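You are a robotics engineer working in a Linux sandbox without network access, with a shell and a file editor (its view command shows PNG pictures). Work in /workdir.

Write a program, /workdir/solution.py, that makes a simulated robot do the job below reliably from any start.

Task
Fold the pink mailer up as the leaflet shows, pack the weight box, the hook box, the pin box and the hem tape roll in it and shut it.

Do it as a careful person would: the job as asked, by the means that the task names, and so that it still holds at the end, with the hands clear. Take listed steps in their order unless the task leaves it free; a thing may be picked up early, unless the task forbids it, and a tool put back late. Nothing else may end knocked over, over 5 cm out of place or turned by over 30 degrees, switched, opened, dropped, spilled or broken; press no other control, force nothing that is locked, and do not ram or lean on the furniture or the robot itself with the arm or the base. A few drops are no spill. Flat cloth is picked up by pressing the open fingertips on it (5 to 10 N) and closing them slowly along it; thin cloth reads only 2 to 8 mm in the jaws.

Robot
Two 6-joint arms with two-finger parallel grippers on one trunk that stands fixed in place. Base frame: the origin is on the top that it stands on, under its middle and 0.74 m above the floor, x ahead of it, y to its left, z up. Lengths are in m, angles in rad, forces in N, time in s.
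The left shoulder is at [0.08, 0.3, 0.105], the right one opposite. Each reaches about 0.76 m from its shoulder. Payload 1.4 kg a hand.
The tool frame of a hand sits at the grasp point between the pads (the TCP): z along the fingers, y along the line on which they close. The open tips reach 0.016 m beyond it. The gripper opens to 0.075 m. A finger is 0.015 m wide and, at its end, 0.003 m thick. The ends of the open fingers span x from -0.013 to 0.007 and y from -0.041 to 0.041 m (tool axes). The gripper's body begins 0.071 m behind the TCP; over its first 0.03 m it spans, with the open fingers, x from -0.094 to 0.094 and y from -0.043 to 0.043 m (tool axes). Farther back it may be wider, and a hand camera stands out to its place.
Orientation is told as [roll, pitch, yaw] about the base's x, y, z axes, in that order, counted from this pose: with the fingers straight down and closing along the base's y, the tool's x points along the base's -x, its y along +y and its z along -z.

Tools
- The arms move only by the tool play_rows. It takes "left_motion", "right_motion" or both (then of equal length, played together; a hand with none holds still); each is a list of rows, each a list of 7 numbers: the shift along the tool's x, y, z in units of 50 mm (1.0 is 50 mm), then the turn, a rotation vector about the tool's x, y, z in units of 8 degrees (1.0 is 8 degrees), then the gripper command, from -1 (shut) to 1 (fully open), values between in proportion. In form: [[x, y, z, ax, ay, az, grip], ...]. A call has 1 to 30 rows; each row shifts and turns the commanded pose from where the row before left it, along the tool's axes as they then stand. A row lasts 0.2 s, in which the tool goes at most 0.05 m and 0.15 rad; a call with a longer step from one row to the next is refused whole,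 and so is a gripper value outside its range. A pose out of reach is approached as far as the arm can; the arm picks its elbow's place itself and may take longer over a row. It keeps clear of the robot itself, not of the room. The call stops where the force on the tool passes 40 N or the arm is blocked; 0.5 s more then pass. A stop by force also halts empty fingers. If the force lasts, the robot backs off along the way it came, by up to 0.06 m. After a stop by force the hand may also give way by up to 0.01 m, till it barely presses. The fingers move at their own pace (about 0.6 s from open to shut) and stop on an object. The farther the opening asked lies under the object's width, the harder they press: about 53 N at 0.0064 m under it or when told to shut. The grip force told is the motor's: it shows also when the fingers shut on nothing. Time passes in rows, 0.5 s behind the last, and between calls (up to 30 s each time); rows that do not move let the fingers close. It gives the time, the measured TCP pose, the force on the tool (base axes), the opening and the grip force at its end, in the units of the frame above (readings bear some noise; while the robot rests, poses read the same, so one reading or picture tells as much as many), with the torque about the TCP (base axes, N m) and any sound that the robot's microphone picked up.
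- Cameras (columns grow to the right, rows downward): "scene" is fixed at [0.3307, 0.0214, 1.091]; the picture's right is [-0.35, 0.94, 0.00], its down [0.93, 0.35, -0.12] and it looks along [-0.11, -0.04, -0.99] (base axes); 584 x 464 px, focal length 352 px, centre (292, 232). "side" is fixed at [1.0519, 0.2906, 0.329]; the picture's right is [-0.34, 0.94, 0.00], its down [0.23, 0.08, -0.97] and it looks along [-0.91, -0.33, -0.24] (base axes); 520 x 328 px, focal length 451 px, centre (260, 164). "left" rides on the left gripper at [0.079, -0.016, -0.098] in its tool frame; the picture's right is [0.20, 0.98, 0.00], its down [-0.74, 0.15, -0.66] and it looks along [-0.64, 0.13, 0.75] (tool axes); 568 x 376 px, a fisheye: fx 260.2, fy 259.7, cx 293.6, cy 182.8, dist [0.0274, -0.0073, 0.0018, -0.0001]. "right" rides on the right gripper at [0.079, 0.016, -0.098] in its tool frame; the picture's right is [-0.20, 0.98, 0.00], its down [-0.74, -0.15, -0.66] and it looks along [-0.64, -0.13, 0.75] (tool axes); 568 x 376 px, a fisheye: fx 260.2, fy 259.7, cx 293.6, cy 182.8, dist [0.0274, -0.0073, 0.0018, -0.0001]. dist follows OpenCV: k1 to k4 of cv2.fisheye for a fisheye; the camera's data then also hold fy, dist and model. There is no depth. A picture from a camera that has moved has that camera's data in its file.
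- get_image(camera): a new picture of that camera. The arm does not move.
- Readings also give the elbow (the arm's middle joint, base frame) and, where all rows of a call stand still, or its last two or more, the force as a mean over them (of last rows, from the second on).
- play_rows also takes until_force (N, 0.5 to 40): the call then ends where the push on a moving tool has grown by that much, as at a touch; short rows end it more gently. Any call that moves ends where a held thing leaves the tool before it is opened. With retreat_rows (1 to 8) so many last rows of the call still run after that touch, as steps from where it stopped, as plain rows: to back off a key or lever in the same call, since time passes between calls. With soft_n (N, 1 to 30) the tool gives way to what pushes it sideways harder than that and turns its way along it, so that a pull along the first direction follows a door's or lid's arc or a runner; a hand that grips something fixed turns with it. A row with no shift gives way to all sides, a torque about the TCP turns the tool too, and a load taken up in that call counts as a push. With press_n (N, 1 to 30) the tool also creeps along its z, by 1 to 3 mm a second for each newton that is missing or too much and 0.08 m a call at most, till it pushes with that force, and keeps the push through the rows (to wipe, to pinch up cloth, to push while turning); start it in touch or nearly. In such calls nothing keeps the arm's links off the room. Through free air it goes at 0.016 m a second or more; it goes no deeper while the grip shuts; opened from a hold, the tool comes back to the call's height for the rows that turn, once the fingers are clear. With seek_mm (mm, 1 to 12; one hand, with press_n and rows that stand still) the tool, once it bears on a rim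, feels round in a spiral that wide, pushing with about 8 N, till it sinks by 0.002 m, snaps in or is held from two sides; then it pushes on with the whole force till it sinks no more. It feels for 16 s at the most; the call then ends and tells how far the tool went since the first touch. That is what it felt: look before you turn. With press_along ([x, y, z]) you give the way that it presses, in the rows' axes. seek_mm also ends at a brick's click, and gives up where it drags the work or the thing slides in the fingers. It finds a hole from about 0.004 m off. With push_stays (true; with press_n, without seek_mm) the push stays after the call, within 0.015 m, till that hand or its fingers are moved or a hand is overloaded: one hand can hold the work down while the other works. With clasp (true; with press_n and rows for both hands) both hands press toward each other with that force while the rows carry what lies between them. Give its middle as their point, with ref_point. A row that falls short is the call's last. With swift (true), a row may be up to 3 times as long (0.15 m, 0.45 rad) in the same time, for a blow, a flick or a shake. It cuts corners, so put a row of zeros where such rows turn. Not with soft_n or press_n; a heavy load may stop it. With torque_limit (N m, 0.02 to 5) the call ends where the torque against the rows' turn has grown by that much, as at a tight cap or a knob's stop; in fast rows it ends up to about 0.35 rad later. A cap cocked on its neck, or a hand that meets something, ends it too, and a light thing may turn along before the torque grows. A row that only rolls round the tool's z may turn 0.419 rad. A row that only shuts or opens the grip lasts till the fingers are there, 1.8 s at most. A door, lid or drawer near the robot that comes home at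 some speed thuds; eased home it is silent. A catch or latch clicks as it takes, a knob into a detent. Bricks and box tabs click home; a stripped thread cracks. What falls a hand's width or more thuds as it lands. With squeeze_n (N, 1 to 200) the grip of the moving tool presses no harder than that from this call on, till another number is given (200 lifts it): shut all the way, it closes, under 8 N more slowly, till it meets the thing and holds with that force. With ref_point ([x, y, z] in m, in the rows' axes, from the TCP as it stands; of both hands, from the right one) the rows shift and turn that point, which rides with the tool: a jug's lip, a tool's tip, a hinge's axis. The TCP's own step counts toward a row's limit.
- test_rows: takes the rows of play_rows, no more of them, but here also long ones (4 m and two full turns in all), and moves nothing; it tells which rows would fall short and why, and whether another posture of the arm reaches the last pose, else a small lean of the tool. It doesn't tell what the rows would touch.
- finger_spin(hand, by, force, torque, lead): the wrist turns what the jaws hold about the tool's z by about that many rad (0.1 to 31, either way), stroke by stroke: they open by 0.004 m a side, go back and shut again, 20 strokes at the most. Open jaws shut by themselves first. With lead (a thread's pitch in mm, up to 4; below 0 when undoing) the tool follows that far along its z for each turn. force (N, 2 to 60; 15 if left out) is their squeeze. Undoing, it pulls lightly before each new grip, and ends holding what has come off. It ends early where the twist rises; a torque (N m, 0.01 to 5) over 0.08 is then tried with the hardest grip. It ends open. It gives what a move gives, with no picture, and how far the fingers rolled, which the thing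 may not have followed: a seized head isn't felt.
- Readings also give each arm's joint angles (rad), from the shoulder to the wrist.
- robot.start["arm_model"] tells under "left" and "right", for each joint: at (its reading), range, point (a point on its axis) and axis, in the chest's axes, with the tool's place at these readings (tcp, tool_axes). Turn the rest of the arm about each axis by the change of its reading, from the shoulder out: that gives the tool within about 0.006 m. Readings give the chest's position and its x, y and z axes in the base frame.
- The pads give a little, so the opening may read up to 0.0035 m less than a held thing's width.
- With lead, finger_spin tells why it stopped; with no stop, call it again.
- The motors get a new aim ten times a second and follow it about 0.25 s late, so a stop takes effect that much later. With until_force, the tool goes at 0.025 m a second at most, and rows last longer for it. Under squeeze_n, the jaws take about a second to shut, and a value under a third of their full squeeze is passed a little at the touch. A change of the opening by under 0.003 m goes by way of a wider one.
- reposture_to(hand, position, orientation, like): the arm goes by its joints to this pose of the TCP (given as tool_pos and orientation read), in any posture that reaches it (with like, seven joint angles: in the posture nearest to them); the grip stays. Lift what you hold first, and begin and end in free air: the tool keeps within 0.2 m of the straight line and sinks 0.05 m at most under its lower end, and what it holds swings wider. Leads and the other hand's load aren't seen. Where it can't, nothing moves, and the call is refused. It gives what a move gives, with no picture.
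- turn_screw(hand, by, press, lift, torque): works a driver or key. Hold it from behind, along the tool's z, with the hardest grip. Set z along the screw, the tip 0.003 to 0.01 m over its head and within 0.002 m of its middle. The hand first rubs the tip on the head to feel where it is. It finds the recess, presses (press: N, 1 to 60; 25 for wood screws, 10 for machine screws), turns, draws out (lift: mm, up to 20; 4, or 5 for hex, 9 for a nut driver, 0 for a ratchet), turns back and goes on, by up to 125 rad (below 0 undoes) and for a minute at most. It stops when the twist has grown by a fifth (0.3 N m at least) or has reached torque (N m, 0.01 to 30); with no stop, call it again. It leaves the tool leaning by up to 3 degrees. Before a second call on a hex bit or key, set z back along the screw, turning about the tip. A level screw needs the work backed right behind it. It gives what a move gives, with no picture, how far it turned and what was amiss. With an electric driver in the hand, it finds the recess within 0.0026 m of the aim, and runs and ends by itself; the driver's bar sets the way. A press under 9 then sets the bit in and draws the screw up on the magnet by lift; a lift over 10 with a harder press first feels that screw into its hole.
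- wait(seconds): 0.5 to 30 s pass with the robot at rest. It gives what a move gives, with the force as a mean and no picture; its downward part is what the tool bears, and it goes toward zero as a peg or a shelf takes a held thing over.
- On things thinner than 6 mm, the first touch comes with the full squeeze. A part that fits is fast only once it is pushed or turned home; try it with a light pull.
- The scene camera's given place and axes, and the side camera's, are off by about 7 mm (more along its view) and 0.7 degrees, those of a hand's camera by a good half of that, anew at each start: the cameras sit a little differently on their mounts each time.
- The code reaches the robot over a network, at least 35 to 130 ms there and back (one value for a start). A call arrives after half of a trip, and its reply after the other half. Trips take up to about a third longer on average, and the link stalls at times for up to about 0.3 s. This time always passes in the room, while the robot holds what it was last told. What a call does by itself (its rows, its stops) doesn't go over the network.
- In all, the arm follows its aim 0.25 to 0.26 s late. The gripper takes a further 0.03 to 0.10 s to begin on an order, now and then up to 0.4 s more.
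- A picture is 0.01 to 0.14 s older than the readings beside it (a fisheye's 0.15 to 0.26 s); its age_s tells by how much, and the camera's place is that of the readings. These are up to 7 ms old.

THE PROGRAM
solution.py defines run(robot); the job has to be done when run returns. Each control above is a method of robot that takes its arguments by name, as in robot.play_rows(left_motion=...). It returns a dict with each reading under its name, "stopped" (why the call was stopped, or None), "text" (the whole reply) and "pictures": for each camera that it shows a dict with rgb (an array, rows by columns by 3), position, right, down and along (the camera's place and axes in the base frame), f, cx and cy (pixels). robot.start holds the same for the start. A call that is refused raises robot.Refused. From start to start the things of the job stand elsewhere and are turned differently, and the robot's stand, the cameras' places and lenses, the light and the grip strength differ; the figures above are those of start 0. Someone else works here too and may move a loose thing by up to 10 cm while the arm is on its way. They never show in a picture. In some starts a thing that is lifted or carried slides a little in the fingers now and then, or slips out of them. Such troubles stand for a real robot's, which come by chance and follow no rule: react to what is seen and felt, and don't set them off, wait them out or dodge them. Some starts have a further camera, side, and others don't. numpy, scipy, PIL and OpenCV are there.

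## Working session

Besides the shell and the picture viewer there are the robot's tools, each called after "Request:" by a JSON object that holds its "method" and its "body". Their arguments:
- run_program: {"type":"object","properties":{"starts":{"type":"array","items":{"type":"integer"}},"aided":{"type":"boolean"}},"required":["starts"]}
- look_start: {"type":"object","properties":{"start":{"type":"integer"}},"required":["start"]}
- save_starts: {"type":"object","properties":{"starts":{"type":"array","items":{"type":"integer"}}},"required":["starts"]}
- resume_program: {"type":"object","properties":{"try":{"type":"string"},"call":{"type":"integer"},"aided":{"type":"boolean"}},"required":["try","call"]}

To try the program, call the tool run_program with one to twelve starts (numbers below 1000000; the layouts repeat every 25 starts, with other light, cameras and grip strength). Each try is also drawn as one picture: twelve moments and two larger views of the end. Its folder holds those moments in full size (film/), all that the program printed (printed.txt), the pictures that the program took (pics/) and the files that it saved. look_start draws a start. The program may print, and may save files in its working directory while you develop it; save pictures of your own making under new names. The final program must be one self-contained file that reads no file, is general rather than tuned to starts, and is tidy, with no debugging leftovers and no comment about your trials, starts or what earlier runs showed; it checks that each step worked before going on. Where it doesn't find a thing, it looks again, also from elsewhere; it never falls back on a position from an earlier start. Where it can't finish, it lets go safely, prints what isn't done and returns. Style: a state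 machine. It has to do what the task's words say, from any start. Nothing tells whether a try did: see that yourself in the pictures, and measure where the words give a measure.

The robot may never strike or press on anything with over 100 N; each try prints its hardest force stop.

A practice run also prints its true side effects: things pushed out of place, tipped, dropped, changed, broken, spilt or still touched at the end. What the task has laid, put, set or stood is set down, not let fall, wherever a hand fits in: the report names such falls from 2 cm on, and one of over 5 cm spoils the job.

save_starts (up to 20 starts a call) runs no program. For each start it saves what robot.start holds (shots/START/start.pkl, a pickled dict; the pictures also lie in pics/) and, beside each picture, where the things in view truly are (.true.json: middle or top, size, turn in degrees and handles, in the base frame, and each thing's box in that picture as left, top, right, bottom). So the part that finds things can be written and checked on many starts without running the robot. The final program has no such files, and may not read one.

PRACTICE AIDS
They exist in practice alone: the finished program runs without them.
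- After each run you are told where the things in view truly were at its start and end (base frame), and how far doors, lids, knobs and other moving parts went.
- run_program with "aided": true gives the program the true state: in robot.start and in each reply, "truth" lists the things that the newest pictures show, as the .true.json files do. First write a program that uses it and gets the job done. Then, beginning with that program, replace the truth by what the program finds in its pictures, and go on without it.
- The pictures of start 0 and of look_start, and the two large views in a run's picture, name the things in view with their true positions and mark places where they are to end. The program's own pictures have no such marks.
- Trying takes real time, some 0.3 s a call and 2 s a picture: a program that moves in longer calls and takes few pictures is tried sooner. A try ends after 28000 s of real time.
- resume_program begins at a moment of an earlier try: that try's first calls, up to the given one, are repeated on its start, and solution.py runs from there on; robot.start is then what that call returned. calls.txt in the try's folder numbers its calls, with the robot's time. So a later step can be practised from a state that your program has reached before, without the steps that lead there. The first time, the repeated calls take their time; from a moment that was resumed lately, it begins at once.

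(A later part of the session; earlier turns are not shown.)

```bash
cd /workdir/src; cat d_sight.py d_things.py
```

```text
# ---------------------------------------------------------------- seeing the mailer

FIELD = np.radians(60)
UNLIKELY = 1200.0
POST = np.array([(0, 0, 12, 47), (0, 0, 45, 36)] + [(0, 0, z, 25) for z in range(70, 700, 22)], float)
FOOT_BALLS = np.array([(base[0] + x, base[1] + y, 0, 24) for base in BASE.values()
                       for x in (-20, 20) for y in range(-80, 81, 20)], float)
FINGER_ENDS = np.array([(4.5, -39.8, 15), (4.5, 39.8, 15)])
# A hand camera's offsets: the shift and turn of its mount, the joints' bias and the shift of the arm's foot.
CALIBRATION_DOUBT = {'scene': np.r_[5, 5, 9, np.radians([0.42] * 3)],
                     **dict.fromkeys(SIDES, np.r_[[3.0] * 3, np.radians([0.3] * 3 + [2.0] * 6), [2.5] * 3])}


class Picture:
    """A picture, its lens and the camera's place."""

    def __init__(self, camera, data):
        self.camera, self.rgb = camera, np.asarray(data['rgb'], np.float32)
        axes = Rotation.from_matrix(np.column_stack([data['right'], data['down'], data['along']])).as_matrix()
        self.place = self.reported = Frame(axes, 1000 * np.array(data['position']))
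        self.focal, self.centre = vec(data['f'], data.get('fy', data['f'])), vec(data['cx'], data['cy'])
        self.fisheye = np.r_[data['dist'][::-1], 1] if data.get('model') == 'fisheye' else None
        self.shape = self.rgb.shape[:2]
        red, green, blue = cv2.split(cv2.GaussianBlur(self.rgb, (0, 0), 0.6))
        clipped = (red > 248) & (green < 222) & (blue > 0.86 * green)
        self.glaring = camera != 'scene'
        self.tint = (np.where(clipped, np.maximum(red, 1.4 * green), red) + blue - 2 * green) / (0.25 * green + 25)
        self.tint += np.clip((blue - 0.9 * green) / 10, 0, 1) * np.clip((green - 205) / 20, 0, 1) * (red > 246) * self.glaring
        self.pink = np.clip((self.tint - 0.15) / 0.45, 0, 1) * (red < 3.2 * green + 25)
        self.hidden = (red < 60) & (np.abs(self.tint) < 0.3)
        self.wobble = np.r_[[0.4] * 3, np.radians([0.03] * 3)] if camera == 'scene' else np.r_[[3.2] * 3, np.radians([0.6] * 3)]

    def project(self, points, place=None):
        local = (place or self.place).local(points)
        if self.fisheye is None:
            return local[..., :2] / local[..., 2:] * self.focal + self.centre
        off = np.hypot(local[..., 0], local[..., 1]) + 1e-9
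        angle = np.minimum(np.arctan2(off, local[..., 2]), 2.2)
        return local[..., :2] * (angle * np.polyval(self.fisheye, angle ** 2) / off)[..., None] * self.focal + self.centre

    def hide(self, balls):
        """Mark where balls (centre and radius) of the robot may hide something, and what lies outside the lens's field."""
        mask = np.zeros(self.shape, np.uint8)
        if self.fisheye is not None:
            cv2.circle(mask, tuple(int(v) for v in self.centre), int(FIELD * self.focal[0]) + 100, 1, 200)
        local = self.place.local(balls[:, :3])
        away = np.linalg.norm(local, axis=1)
        seen = (away > balls[:, 3] + 25) & (local[:, 2] > 0.1 * away)
        spread = np.tan(np.arcsin(balls[seen, 3] / away[seen])) * (1 if self.fisheye is not None else (away / local[:, 2])[seen])
        for (u, v), radius in zip(self.project(balls[seen, :3]), spread * self.focal[0]):
            cv2.circle(mask, (round(u), round(v)), round(radius) + 2, 1, -1)
        self.covered = mask > 0
        self.hidden = (cv2.dilate(self.hidden.astype(np.uint8), np.ones((3, 3))) | mask) > 0
        self.evidence = np.where(self.hidden & (self.pink < 0.8), 0, 2 * self.pink - 1).astype(np.float32)

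    def sample(self, image, pixels, outside=0):
        pixels = np.float32(pixels).reshape(len(pixels), -1, 2)
        return cv2.remap(image, pixels, None, cv2.INTER_LINEAR, borderMode=cv2.BORDER_CONSTANT, borderValue=outside)

    def from_above(self, frame, half_size, step):
        """Pixels of a grid on a level plane, x along the columns and y along the rows."""
        x, y = np.meshgrid(*(np.arange(-half, half + step / 2, step) for half in half_size))
        return np.float32(self.project(frame(np.dstack([x, y, 0 * x]))))

    def grain(self, point):
        """The size (mm) of a pixel at a point."""
        return np.linalg.norm(point - self.place.p) / self.focal[0]


def edge_marks(spacing):
    """Points along the panels' edges on the flat blank, the edges' directions there, and the panels' numbers."""
    marks = [(a + (b - a) * share, unit(b - a), number) for number, panel in enumerate(PANELS.values())
             for a, b in zip(panel.outline, np.roll(panel.outline, -1, 0))
             for count in [int(np.linalg.norm(b - a) / spacing) + 1] for share in (np.arange(count) + 0.5) / count]
    return [np.array(column) for column in zip(*marks)]


def carried_by(crease, name):
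    return name is not None and (name == crease or carried_by(crease, PANELS[name].parent))


MARKS, MARK_WAYS, MARK_PANELS = edge_marks(7)
CARRIED = np.array([[carried_by(crease, name) for crease in CREASES] for name in PANELS])
RIMS = np.vstack([panel.rim for panel in PANELS.values()])
RIM_PANELS = np.concatenate([[number] * len(panel.rim) for number, panel in enumerate(PANELS.values())])
RIM_ENDS = np.flatnonzero(np.diff(RIM_PANELS)) + 1


def stacked_frames(mailer):
    frames = mailer.panel_frames().values()
    return np.array([frame.R for frame in frames]), np.array([frame.p for frame in frames])


def card_rims(mailer, depth=0.0):
    R, p = stacked_frames(mailer)
    return np.einsum('nij,nj->ni', R[RIM_PANELS], RIMS + EZ * depth) + p[RIM_PANELS]


def silhouette(picture, rims, place=None):
    mask = np.zeros(picture.shape, np.uint8)
    for points in rims:
        for outline in np.split(np.int32(np.round(picture.project(points, place) * 16)), RIM_ENDS):
            cv2.fillPoly(mask, [outline], 1, cv2.LINE_4, 4)
    return mask


def overlap(picture, rims, place=None):
    """How much more pink than other things (square mm) there is where the mailer would be."""
    mask = silhouette(picture, [rims], place)
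    return cv2.mean(picture.evidence, mask)[0] * cv2.countNonZero(mask) * picture.grain(rims[0]) ** 2


def agreement(picture, mailer):
    """The share of the mailer's unhidden outline that is filled with pink, from -1 to 1."""
    evidence = picture.evidence[silhouette(picture, [card_rims(mailer)]) > 0]
    return evidence.sum() / (np.abs(evidence).sum() + 1e-9)


def climb(score, start, doubt, rounds=(1, 0.7, 0.35)):
    """Values near the start for which the score is high, found one at a time."""
    def gain(values):
        return score(values) - 60 * (((values - start) / np.maximum(doubt, 1e-9)) ** 2).sum()

    best, most = start, gain(start)
    for scale in rounds:
        for k in np.flatnonzero(doubt):
            trials = [best + np.eye(len(best))[k] * doubt[k] * scale * share for share in (-2, -1.2, -0.5, 0.5, 1.2, 2)]
            most, best = max([(most, best)] + [(gain(trial), trial) for trial in trials], key=lambda pair: pair[0])
    return best


def outline_errors(picture, mailer, reach):
    """How far (pixels) the pink region's edge lies from the mailer's outline, with the weight of each finding,
    and how the outline moves with the mailer's values and with the camera's place."""
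    R, p = stacked_frames(mailer)
    points = np.einsum('nij,nj->ni', R[MARK_PANELS], MARKS) + p[MARK_PANELS]
    pixels = picture.project(points)
    slopes = np.stack([picture.project(points + axis * 0.1) - pixels for axis in np.eye(3)], 2) * 10
    along = np.einsum('nij,njk,nk->ni', slopes, R[MARK_PANELS], MARK_WAYS)
    length = np.linalg.norm(along, axis=1) + 1e-9
    across = along[:, ::-1] * [1, -1] / length[:, None]
    mark, across = np.tile(np.arange(len(MARKS)), 2), np.vstack([across, -across])
    slope = np.einsum('ni,nij->nj', across, slopes[mark])
    pixels = pixels[mark] + across * np.abs((slope * R[MARK_PANELS[mark], :, 2]).sum(1, keepdims=True)) * CARD / 2
    mask = np.float32(silhouette(picture, [card_rims(mailer, depth) for depth in (-CARD / 2, CARD / 2)]))
    free = picture.sample(mask, pixels[:, None] + across[:, None] * vec(2.2, 4.5)[:, None], 1).max(1) < 0.3
    mark, across, slope, pixels = mark[free], across[free], slope[free], pixels[free]
    if not len(mark):
        return np.zeros(0), np.zeros(0), np.zeros((0, 3 + len(CREASES))), np.zeros((0, 6))

    steps = np.arange(-reach - 3, reach + 3.1, 0.5)
    line = pixels[:, None] + across[:, None] * steps[:, None]
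    pink, hidden = picture.sample(picture.pink, line), picture.sample(np.float32(picture.hidden), line, 1)
    drop = (pink[:, 3:-9] - pink[:, 9:-3]) * (np.maximum(hidden[:, 9:-3], hidden[:, 12:]) < 0.3)
    best = (drop * np.exp(-(steps[6:-6] / reach) ** 2 / 2)).argmax(1)
    rows = np.arange(len(best))[:, None]
    tint = picture.sample(picture.tint, line)[rows, best[:, None] + np.arange(13)]
    fall = np.maximum(tint[:, :-2] - tint[:, 2:], 0) ** 2 + 1e-9
    errors = steps[best + 6] + fall @ np.arange(-2.5, 2.6, 0.5) / fall.sum(1)
    weights = (drop[rows[:, 0], best] > 0.5) * np.minimum(1, length[mark] * 7 / 8)

    points = points[mark]
    axes = np.einsum('nij,nj->ni', R[1:], [PANELS[name].axis for name in CREASES])
    hinges = np.einsum('nij,nj->ni', R[1:], [PANELS[name].hinge for name in CREASES]) + p[1:]
    folding = (np.cross(points[:, None] - hinges, slope[:, None]) * axes).sum(2) * CARRIED[MARK_PANELS[mark]]
    turning = np.cross(points - mailer.frame.p, slope)[:, 2:]
    return (errors, weights, np.hstack([slope[:, :2], np.radians(np.hstack([turning, folding]))]),
            -np.hstack([slope, np.cross(points - picture.place.p, slope)]))


def nudged(place, nudge):
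    """A place shifted, and turned about itself, in the base's axes."""
    return Frame(turn(nudge[3:]) @ place.R, place.p + nudge[:3])


class Eyes:
    """The cameras, with what is known of the errors in their mounts and in the arms' joints."""

    def __init__(self, rig):
        self.rig = rig
        self.offsets = {camera: np.zeros(len(doubt)) for camera, doubt in CALIBRATION_DOUBT.items()}
        self.fingers = {}
        self.lenses = {side: Picture(side, rig.robot.start['pictures'][side]) for side in SIDES}
        self.mounts = {side: rig.read(side).inverse() @ self.lenses[side].reported for side in SIDES}

    def place(self, picture, offsets):
        if picture.camera == 'scene':
            return nudged(picture.reported, offsets)
        mount = self.mounts[picture.camera]
        joints = joints_of(picture.camera, picture.reported @ mount.inverse())
        return Frame(p=offsets[12:]) @ tool_frame(picture.camera, joints + offsets[6:12]) @ nudged(mount, offsets[:6])

    def find_fingers(self, pictures):
        """Where the open fingers' ends are in a hand's pictures: what stays dark in all of them."""
        side, found = pictures[0].camera, []
        bright = np.max([picture.rgb.sum(2) for picture in pictures], 0)
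        for end in pictures[0].project(FINGER_ENDS, self.mounts[side]):
            grid = np.mgrid[-35:35:0.5, -30:50:0.5].transpose(1, 2, 0) + end
            values = pictures[0].sample(bright, grid)
            finger, behind = np.percentile(values[:, -8:], 8), np.percentile(values, 55)
            patches = cv2.connectedComponents(np.uint8(values < 0.6 * finger + 0.4 * behind))[1]
            dark = grid[patches == 1 + np.bincount(patches[:, -8:].ravel())[1:].argmax()]
            found.append(dark[dark[:, 1] < dark[:, 1].min() + 1.6].mean(0))
        self.fingers[side] = np.array(found)

    def finger_errors(self, side):
        """How far (pixels) the fingers' ends are from where they should show, and how they move with the offsets."""
        offsets = self.offsets[side]
        here, *there = (self.lenses[side].project(FINGER_ENDS, nudged(self.mounts[side], (offsets + step)[:6])).ravel()
                        for step in np.eye(len(offsets) + 1, len(offsets), -1) * 1e-4)
        return self.fingers[side].ravel() - here, (np.array(there) - here).T * 1e4

    def take(self, camera, data=None):
        picture = Picture(camera, data or self.rig.call('get_image', camera=camera)['pictures'][camera])
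        picture.place = self.place(picture, self.offsets[camera])
        arms = [np.c_[arm_balls(side, self.rig.joints(side), self.rig.gap(side))[0], RADII + (1 if side == camera else 6)]
                for side in SIDES]
        if camera != 'scene':
            own = SIDES.index(camera)
            tool = picture.place @ nudged(self.mounts[camera], self.offsets[camera][:6]).inverse()
            arms[own] = np.c_[tool(hand_balls(camera, self.rig.gap(camera))[0]),
                              RADII[:HAND_COUNT] + 1][:-len(CAMERA)]
        picture.hide(np.vstack(arms + [POST, FOOT_BALLS]))
        return picture

    def calibration_slopes(self, picture):
        """How the camera's place changes with each of its offsets."""
        offsets = self.offsets[picture.camera]
        here = self.place(picture, offsets)
        there = [self.place(picture, offsets + step) for step in np.eye(len(offsets)) * 1e-4]
        return np.array([np.r_[place.p - here.p, turn_vector(place.R @ here.R.T)] for place in there]).T * 1e4

    def settle(self, pictures, mailer, expected, doubt, calibrating=False, reaches=(9, 7, 5, 4, 3, 3, 3)):
        """Fit the mailer's outline to the pictures' edges, and with `calibrating` the cameras' and joints' offsets too.

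        Each picture's place may wobble a little. Returns the mailer and how uncertain each of its values remains.
        """
        cameras = list(self.offsets) if calibrating else []
        doubts = [doubt] + [CALIBRATION_DOUBT[camera] for camera in cameras] + [picture.wobble for picture in pictures]
        spans = np.split(np.arange(sum(map(len, doubts))), np.cumsum([len(part) for part in doubts])[:-1])
        prior = np.diag(1 / np.maximum(np.concatenate(doubts), 1e-4) ** 2)
        for reach in reaches:
            centres = [self.place(picture, self.offsets[picture.camera]) for picture in pictures]
            wobbles = [np.r_[picture.place.p - centre.p, turn_vector(picture.place.R @ centre.R.T)]
                       for picture, centre in zip(pictures, centres)]
            now = np.concatenate([mailer.values - expected.values] + [self.offsets[camera] for camera in cameras] + wobbles)
            now[2] = wrap(now[2])
            findings = []
            for picture, span in zip(pictures, spans[1 + len(cameras):]):
                errors, weights, by_mailer, by_camera = outline_errors(picture, mailer, reach)
                slopes = np.zeros((len(errors), len(now)))
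                slopes[:, spans[0]], slopes[:, span] = by_mailer, by_camera
                if calibrating:
                    slopes[:, spans[1 + cameras.index(picture.camera)]] = by_camera @ self.calibration_slopes(picture)
                findings.append((errors, weights, slopes))
            for side in self.fingers if calibrating else ():
                errors, slopes = self.finger_errors(side)
                findings.append((errors / 5, np.full(4, 100.0), slopes / 5 @ np.eye(len(now))[spans[1 + cameras.index(side)]]))
            errors, weights, slopes = (np.concatenate(column) for column in zip(*findings))
            step = np.zeros(len(now))
            for _ in range(4):
                trusted = slopes.T * weights / (1 + ((errors - slopes @ step) / (reach / 3)) ** 2) / 1.5 ** 2
                information = trusted @ slopes + prior
                step = np.linalg.solve(information, trusted @ errors - prior @ now)
            mailer = Mailer.of(mailer.values + step[spans[0]])
            for camera, span in zip(cameras, spans[1:]):
                self.offsets[camera] = self.offsets[camera] + step[span]
            for picture, wobble, span in zip(pictures, wobbles, spans[1 + len(cameras):]):
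                picture.place = nudged(self.place(picture, self.offsets[picture.camera]), wobble + step[span])
        self.note = [(round(float(w.sum())), round(float(np.median(np.abs(e[w > 0]))), 2) if w.any() else None) for e, w, _ in findings]
        return mailer, np.sqrt(np.diag(np.linalg.inv(information)))[spans[0]]

    def search(self, picture, mailer, yaws):
        """The place anywhere in the scene picture at which the mailer, folded as it is, fits best."""
        small, best = cv2.resize(picture.evidence, None, fx=0.5, fy=0.5, interpolation=cv2.INTER_AREA), (-np.inf,)
        padded = cv2.copyMakeBorder(small, *[60] * 4, cv2.BORDER_CONSTANT)
        middle = picture.place.p - picture.place.R[:, 2] * picture.place.p[2] / picture.place.R[2, 2]
        for yaw in yaws:
            mask = silhouette(picture, [card_rims(mailer.moved(Frame.flat(*middle[:2], yaw)))])
            left, top, width, height = cv2.boundingRect(mask)
            stamp = cv2.resize(np.float32(mask[top:top + height, left:left + width]), None, fx=0.5, fy=0.5, interpolation=cv2.INTER_AREA)
            _, score, _, corner = cv2.minMaxLoc(cv2.matchTemplate(padded, stamp, cv2.TM_CCORR))
            best = max(best, (score, yaw, *(picture.project(middle) + 2 * (vec(*corner) - 60) - (left, top))))
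        ray = picture.place.R @ np.r_[(best[2:] - picture.centre) / picture.focal, 1]
        return mailer.moved(Frame.flat(*(picture.place.p - ray * picture.place.p[2] / ray[2])[:2], best[1]))

    def fit(self, pictures, guesses, doubt):
        """The mailer as the pictures show it, near the best of some guesses; the first guess is the likeliest."""
        def score(values):
            rims = card_rims(Mailer.of(values))
            return sum(overlap(picture, rims) for picture in pictures)

        coarse = np.where(doubt > np.r_[3, 3, 1.5, [5] * len(CREASES)], doubt, 0)
        found = [climb(score, guess.values, coarse) for guess in guesses]
        best = np.argmax([score(values) - UNLIKELY * bool(rank) for rank, values in enumerate(found)])
        mailer = Mailer.of(found[best])
        rims = card_rims(mailer)
        for picture in pictures:
            if picture.camera != 'scene':
                centre = self.place(picture, self.offsets[picture.camera])
                shift = climb(lambda shift: overlap(picture, rims, Frame(p=shift) @ centre), np.zeros(3), picture.wobble[:3])
                picture.place = Frame(p=shift) @ centre
        return self.settle(pictures, mailer, guesses[best], doubt)[0]

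    def track(self, pictures, guesses, doubt):
        """Like `fit`, but the mailer is looked for all over the table if it is not where it should be."""
        scene, mailer = pictures[0], self.fit(pictures, guesses, doubt)
        self.more = round(agreement(scene, mailer), 2)
        if agreement(scene, mailer) < 0.88:
            yaws = guesses[0].frame.yaw + np.arange(-60, 61, 8)
            elsewhere = [self.search(scene, guess, yaws) for guess in guesses]
            other = self.fit(pictures, elsewhere, np.r_[12, 12, 5, np.where(doubt[3:] > 5, 20, doubt[3:])])
            gain = overlap(scene, card_rims(other)) - overlap(scene, card_rims(mailer))
            return other if gain > UNLIKELY else self.fit(pictures, guesses, doubt)
        return mailer

    def stray(self, picture):
        """How far a fitted picture shows its hand's fingertips to be from where the joints put them."""
        centre = self.place(picture, self.offsets[picture.camera])
        tip = (centre @ self.mounts[picture.camera].inverse())(TIP)
        return picture.place(centre.local(tip)) - tip

    def inform_arm(self, side, stray=0.0):
        self.rig.correct(side, self.offsets[side][6:12], self.offsets[side][12:] + stray)

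    def calibrate(self, pictures, blank):
        """Find the errors of cameras and joints from pictures of the flat blank."""
        rims = card_rims(blank)
        for side in SIDES:
            self.find_fingers([picture for picture in pictures if picture.camera == side])
        for picture in pictures:
            if picture.camera != 'scene':
                def turned(degrees):
                    return picture.place @ Frame(turn(np.radians(degrees)))
                picture.place = turned(climb(lambda degrees: overlap(picture, rims, turned(degrees)), np.zeros(3), np.full(3, 4.0),
                                             (1, 0.6, 0.4, 0.2)))
        doubt = np.r_[20, 20, 2, [0] * len(CREASES)]
        wobbles = [picture.wobble * (1 if picture.camera == 'scene' else 0.35) for picture in pictures]
        for picture in pictures:
            picture.wobble = np.r_[[15.0] * 3, np.radians([5.0] * 3)]
            self.settle([picture], blank, blank, 0 * doubt, reaches=(14, 10, 7, 5, 4))
        for picture, wobble in zip(pictures, wobbles):
            picture.wobble = wobble
        blank, _ = self.settle(pictures, blank, blank, doubt, True, (6, 6, 5, 4, 3, 3))
        for side in SIDES:
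            self.inform_arm(side)
        return blank

    def showing(self, side, pose, points):
        """The share of some points that a hand's camera would have in clear view from a pose."""
        lens = self.lenses[side]
        u, v = (lens.project(points, pose @ self.mounts[side]) - lens.centre).T
        return np.mean((v > 15 - lens.centre[1]) & (v < 15 + 0.5 * np.abs(u)) & (np.hypot(u, v) < 0.95 * FIELD * lens.focal[0]))


# ---------------------------------------------------------------- seeing the table and the things on it

TRAY_SIZE, TRAY_FLOOR, TRAY_RIM = (205, 160), 5.0, 9.0
MAT_MARGIN = 13.0


def ramp(values, low, high):
    return np.clip((values - low) / (high - low), 0, 1)


def colour_share(picture, colour):
    """How much each pixel looks like a colour, from 0 to 1."""
    bright = picture.rgb.max(2) + 8
    red, green, blue = cv2.split(picture.rgb / bright[..., None])
    tests = {'green': lambda: ramp(green - np.maximum(red, blue), 0, 0.08),
             'wood': lambda: ramp(green - blue, 0.08, 0.16) * ramp(red - green, 0.04, 0.12),
             'blue': lambda: ramp(blue - np.maximum(red, 0.8 * green), 0.08, 0.22),
             'yellow': lambda: ramp(green - blue, 0.3, 0.45) * ramp(red - green, -0.1, -0.03),
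             'red': lambda: ramp(red - green, 0.33, 0.48) * ramp(green - blue, 0.25, 0.15),
             'white': lambda: ramp(blue, 0.57, 0.69) * ramp(np.minimum(red, green), 0.76, 0.82) * ramp(bright, 80, 130)}
    return np.float32(tests[colour]())


def plan_view(pictures, colours, frame, half_size, step):
    """The colours on a level plane, as the pictures show it between them."""
    total, count = 0, 1e-6
    for picture in pictures:
        pixels = picture.from_above(frame, half_size, step)
        seen = picture.sample(np.float32(~picture.covered), pixels)[..., None]
        total = total + seen * np.dstack([picture.sample(colour_share(picture, colour), pixels) for colour in colours])
        count = count + seen
    return np.float32(total / count)


def locate(pictures, colours, pattern, centre, reach, rounded=False):
    """How well a pattern fits at best within reach of a point, and its placement there.

    The pattern gives, for points (x, y), a list of regions with the weight of each colour in them.
    """
    half = max(pattern.size) * 0.6 + 22
    frame, yaws = Frame(p=centre), np.arange(0, 360, 10)
    for step in (max(pattern.size) / 36, max(pattern.size) / 100):
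        count = int(half / step)
        plan = plan_view(pictures, colours, frame, [(count + int(reach / step)) * step] * 2, step)
        y, x = np.mgrid[-count:count + 1, -count:count + 1] * step
        best = (-np.inf,)
        for yaw in yaws[:1] if rounded else yaws:
            regions = pattern(x * cosd(yaw) + y * sind(yaw), y * cosd(yaw) - x * sind(yaw))
            stamp = sum(region[..., None] / region.sum() * vec(*weights) for region, weights in regions)
            _, score, _, corner = cv2.minMaxLoc(cv2.matchTemplate(plan, np.float32(stamp), cv2.TM_CCORR))
            best = max(best, (score, yaw, *corner))
        frame = Frame(p=frame(np.r_[(vec(*best[2:]) - int(reach / step)) * step, 0]))
        reach, yaws = 3 * step, best[1] + np.arange(-8, 8.1, 1)
    return best[0], Frame(about(EZ, best[1]), frame.p)


class Pattern:
    """What a thing of a size looks like from above."""

    def __init__(self, kind, size):
        self.kind, self.size = kind, size[:2]

    def __call__(self, x, y):
        length, width = self.size
        beyond = np.maximum(np.abs(x) - length / 2, np.abs(y) - width / 2)
        inside, around = beyond < 0, (beyond > 1) & (beyond < 9)
        if self.kind == 'tray':
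            return [(inside & (beyond > -12), (0.3, -0.3)), (inside, (0.2, -0.5)), (around, (-0.3, 0.5))]
        if self.kind == 'ring':
            radius = np.hypot(x, y) / length
            return [((radius > 0.27) & (radius < 0.49), (1,)), (radius < 0.22, (-0.6,)), ((radius > 0.52) & (radius < 0.68), (-0.6,))]
        if self.kind == 'underside':
            return [(inside, (0.8, -0.5)), (around, (-0.8, 0))]
        label = (np.abs(x) < 0.43 * length) & (y > -0.41 * width) & (y < 0.19 * width)
        return [(label, (-0.4, 0.6)), (inside & ~label, (0.7, -0.3)), (around, (-0.2, -0.1))]


def find_tray(pictures):
    score, frame = locate(pictures, ('wood', 'green'), Pattern('tray', TRAY_SIZE), vec(250, 0, TRAY_RIM), 650)
    if score < 0.45:
        raise Trouble('the tray is not to be seen')
    return Frame.flat(*frame.p[:2], frame.yaw)


def find_edge(pictures, blank):
    """The table's edge in front of the blank, as a frame whose y axis points onto the table."""
    frame, step = blank @ Frame(p=(0, -260, 0)), 2.0
    green = plan_view(pictures, ['green'], frame, (260, 120), step)[::-1, :, 0]
    rows = np.cumsum(green - 0.5, 0).argmax(0)
    points = np.column_stack([np.arange(len(rows)) * step - 260, 120 - (rows + 0.5) * step])[rows > 0]
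    offsets = points[:, 1] - np.arange(-0.2, 0.2, 0.01)[:, None] * points[:, 0]
    lines = (np.abs(offsets[:, ::8, None] - offsets[:, None]) < 3).reshape(-1, len(points))
    if len(points) < 80 or lines.sum(1).max() < 80:
        raise Trouble('the table\'s edge is not to be seen')
    slope, offset = np.polyfit(*points[lines[lines.sum(1).argmax()]].T, 1)
    return frame @ Frame.flat(0, offset - MAT_MARGIN, np.degrees(np.arctan(slope)))


class Notion:
    """A thing to pack: its size and colour, its place in the box and whether the fingers close along its length."""

    def __init__(self, size, colour, place, lengthwise):
        self.size, self.colour, self.place, self.lengthwise = vec(*size), colour, Frame(p=(*place, CARD)), lengthwise
        self.width = size[0] if lengthwise else size[1]
        self.wide, self.shut = min(FULL_GAP, self.width + 24), self.width - 10
        self.round = size[0] == size[1]

    def find(self, pictures, near, reach):
        """Its placement, with the origin under its middle, if it shows within reach of a point on what it stands on."""
        top = near + EZ * self.size[2]
        colours = ['white'] if self.round else [self.colour, 'white']
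        for kind in ['ring'] if self.round else ['label', 'underside']:
            score, frame = locate(pictures, colours, Pattern(kind, self.size), top, reach, self.round)
            self.score = score
            if score > 0.5:
                return Frame(p=-EZ * self.size[2]) @ frame
        return None

    def block(self, frame):
        return frame, self.size * [-0.5, -0.5, 0], self.size * [0.5, 0.5, 1]

    def outline(self):
        """Points round its underside, in its own frame."""
        return np.array([(x, y, 0) for x in (-0.5, 0, 0.5) for y in (-0.5, 0, 0.5)]) * self.size

    def grips(self):
        """Hand poses in the thing's own frame."""
        cameras = (90, -90) if self.lengthwise else (0, 180)
        return [at_tip(lean(camera, tilt, camera), vec(0, 0, self.size[2] - 11))
                for camera in cameras for tilt in (-36, -24, -12, 0, 12)]


NOTIONS = {
    'weight box': Notion((72, 46, 18), 'blue', (-41, 2), False),
    'hook box': Notion((68, 46, 20), 'yellow', (41, 2), False),
    'pin box': Notion((60, 40, 18), 'red', (-32, -27), True),
    'hem tape roll': Notion((48, 48, 20), 'white', (36, -26), True),
}
```

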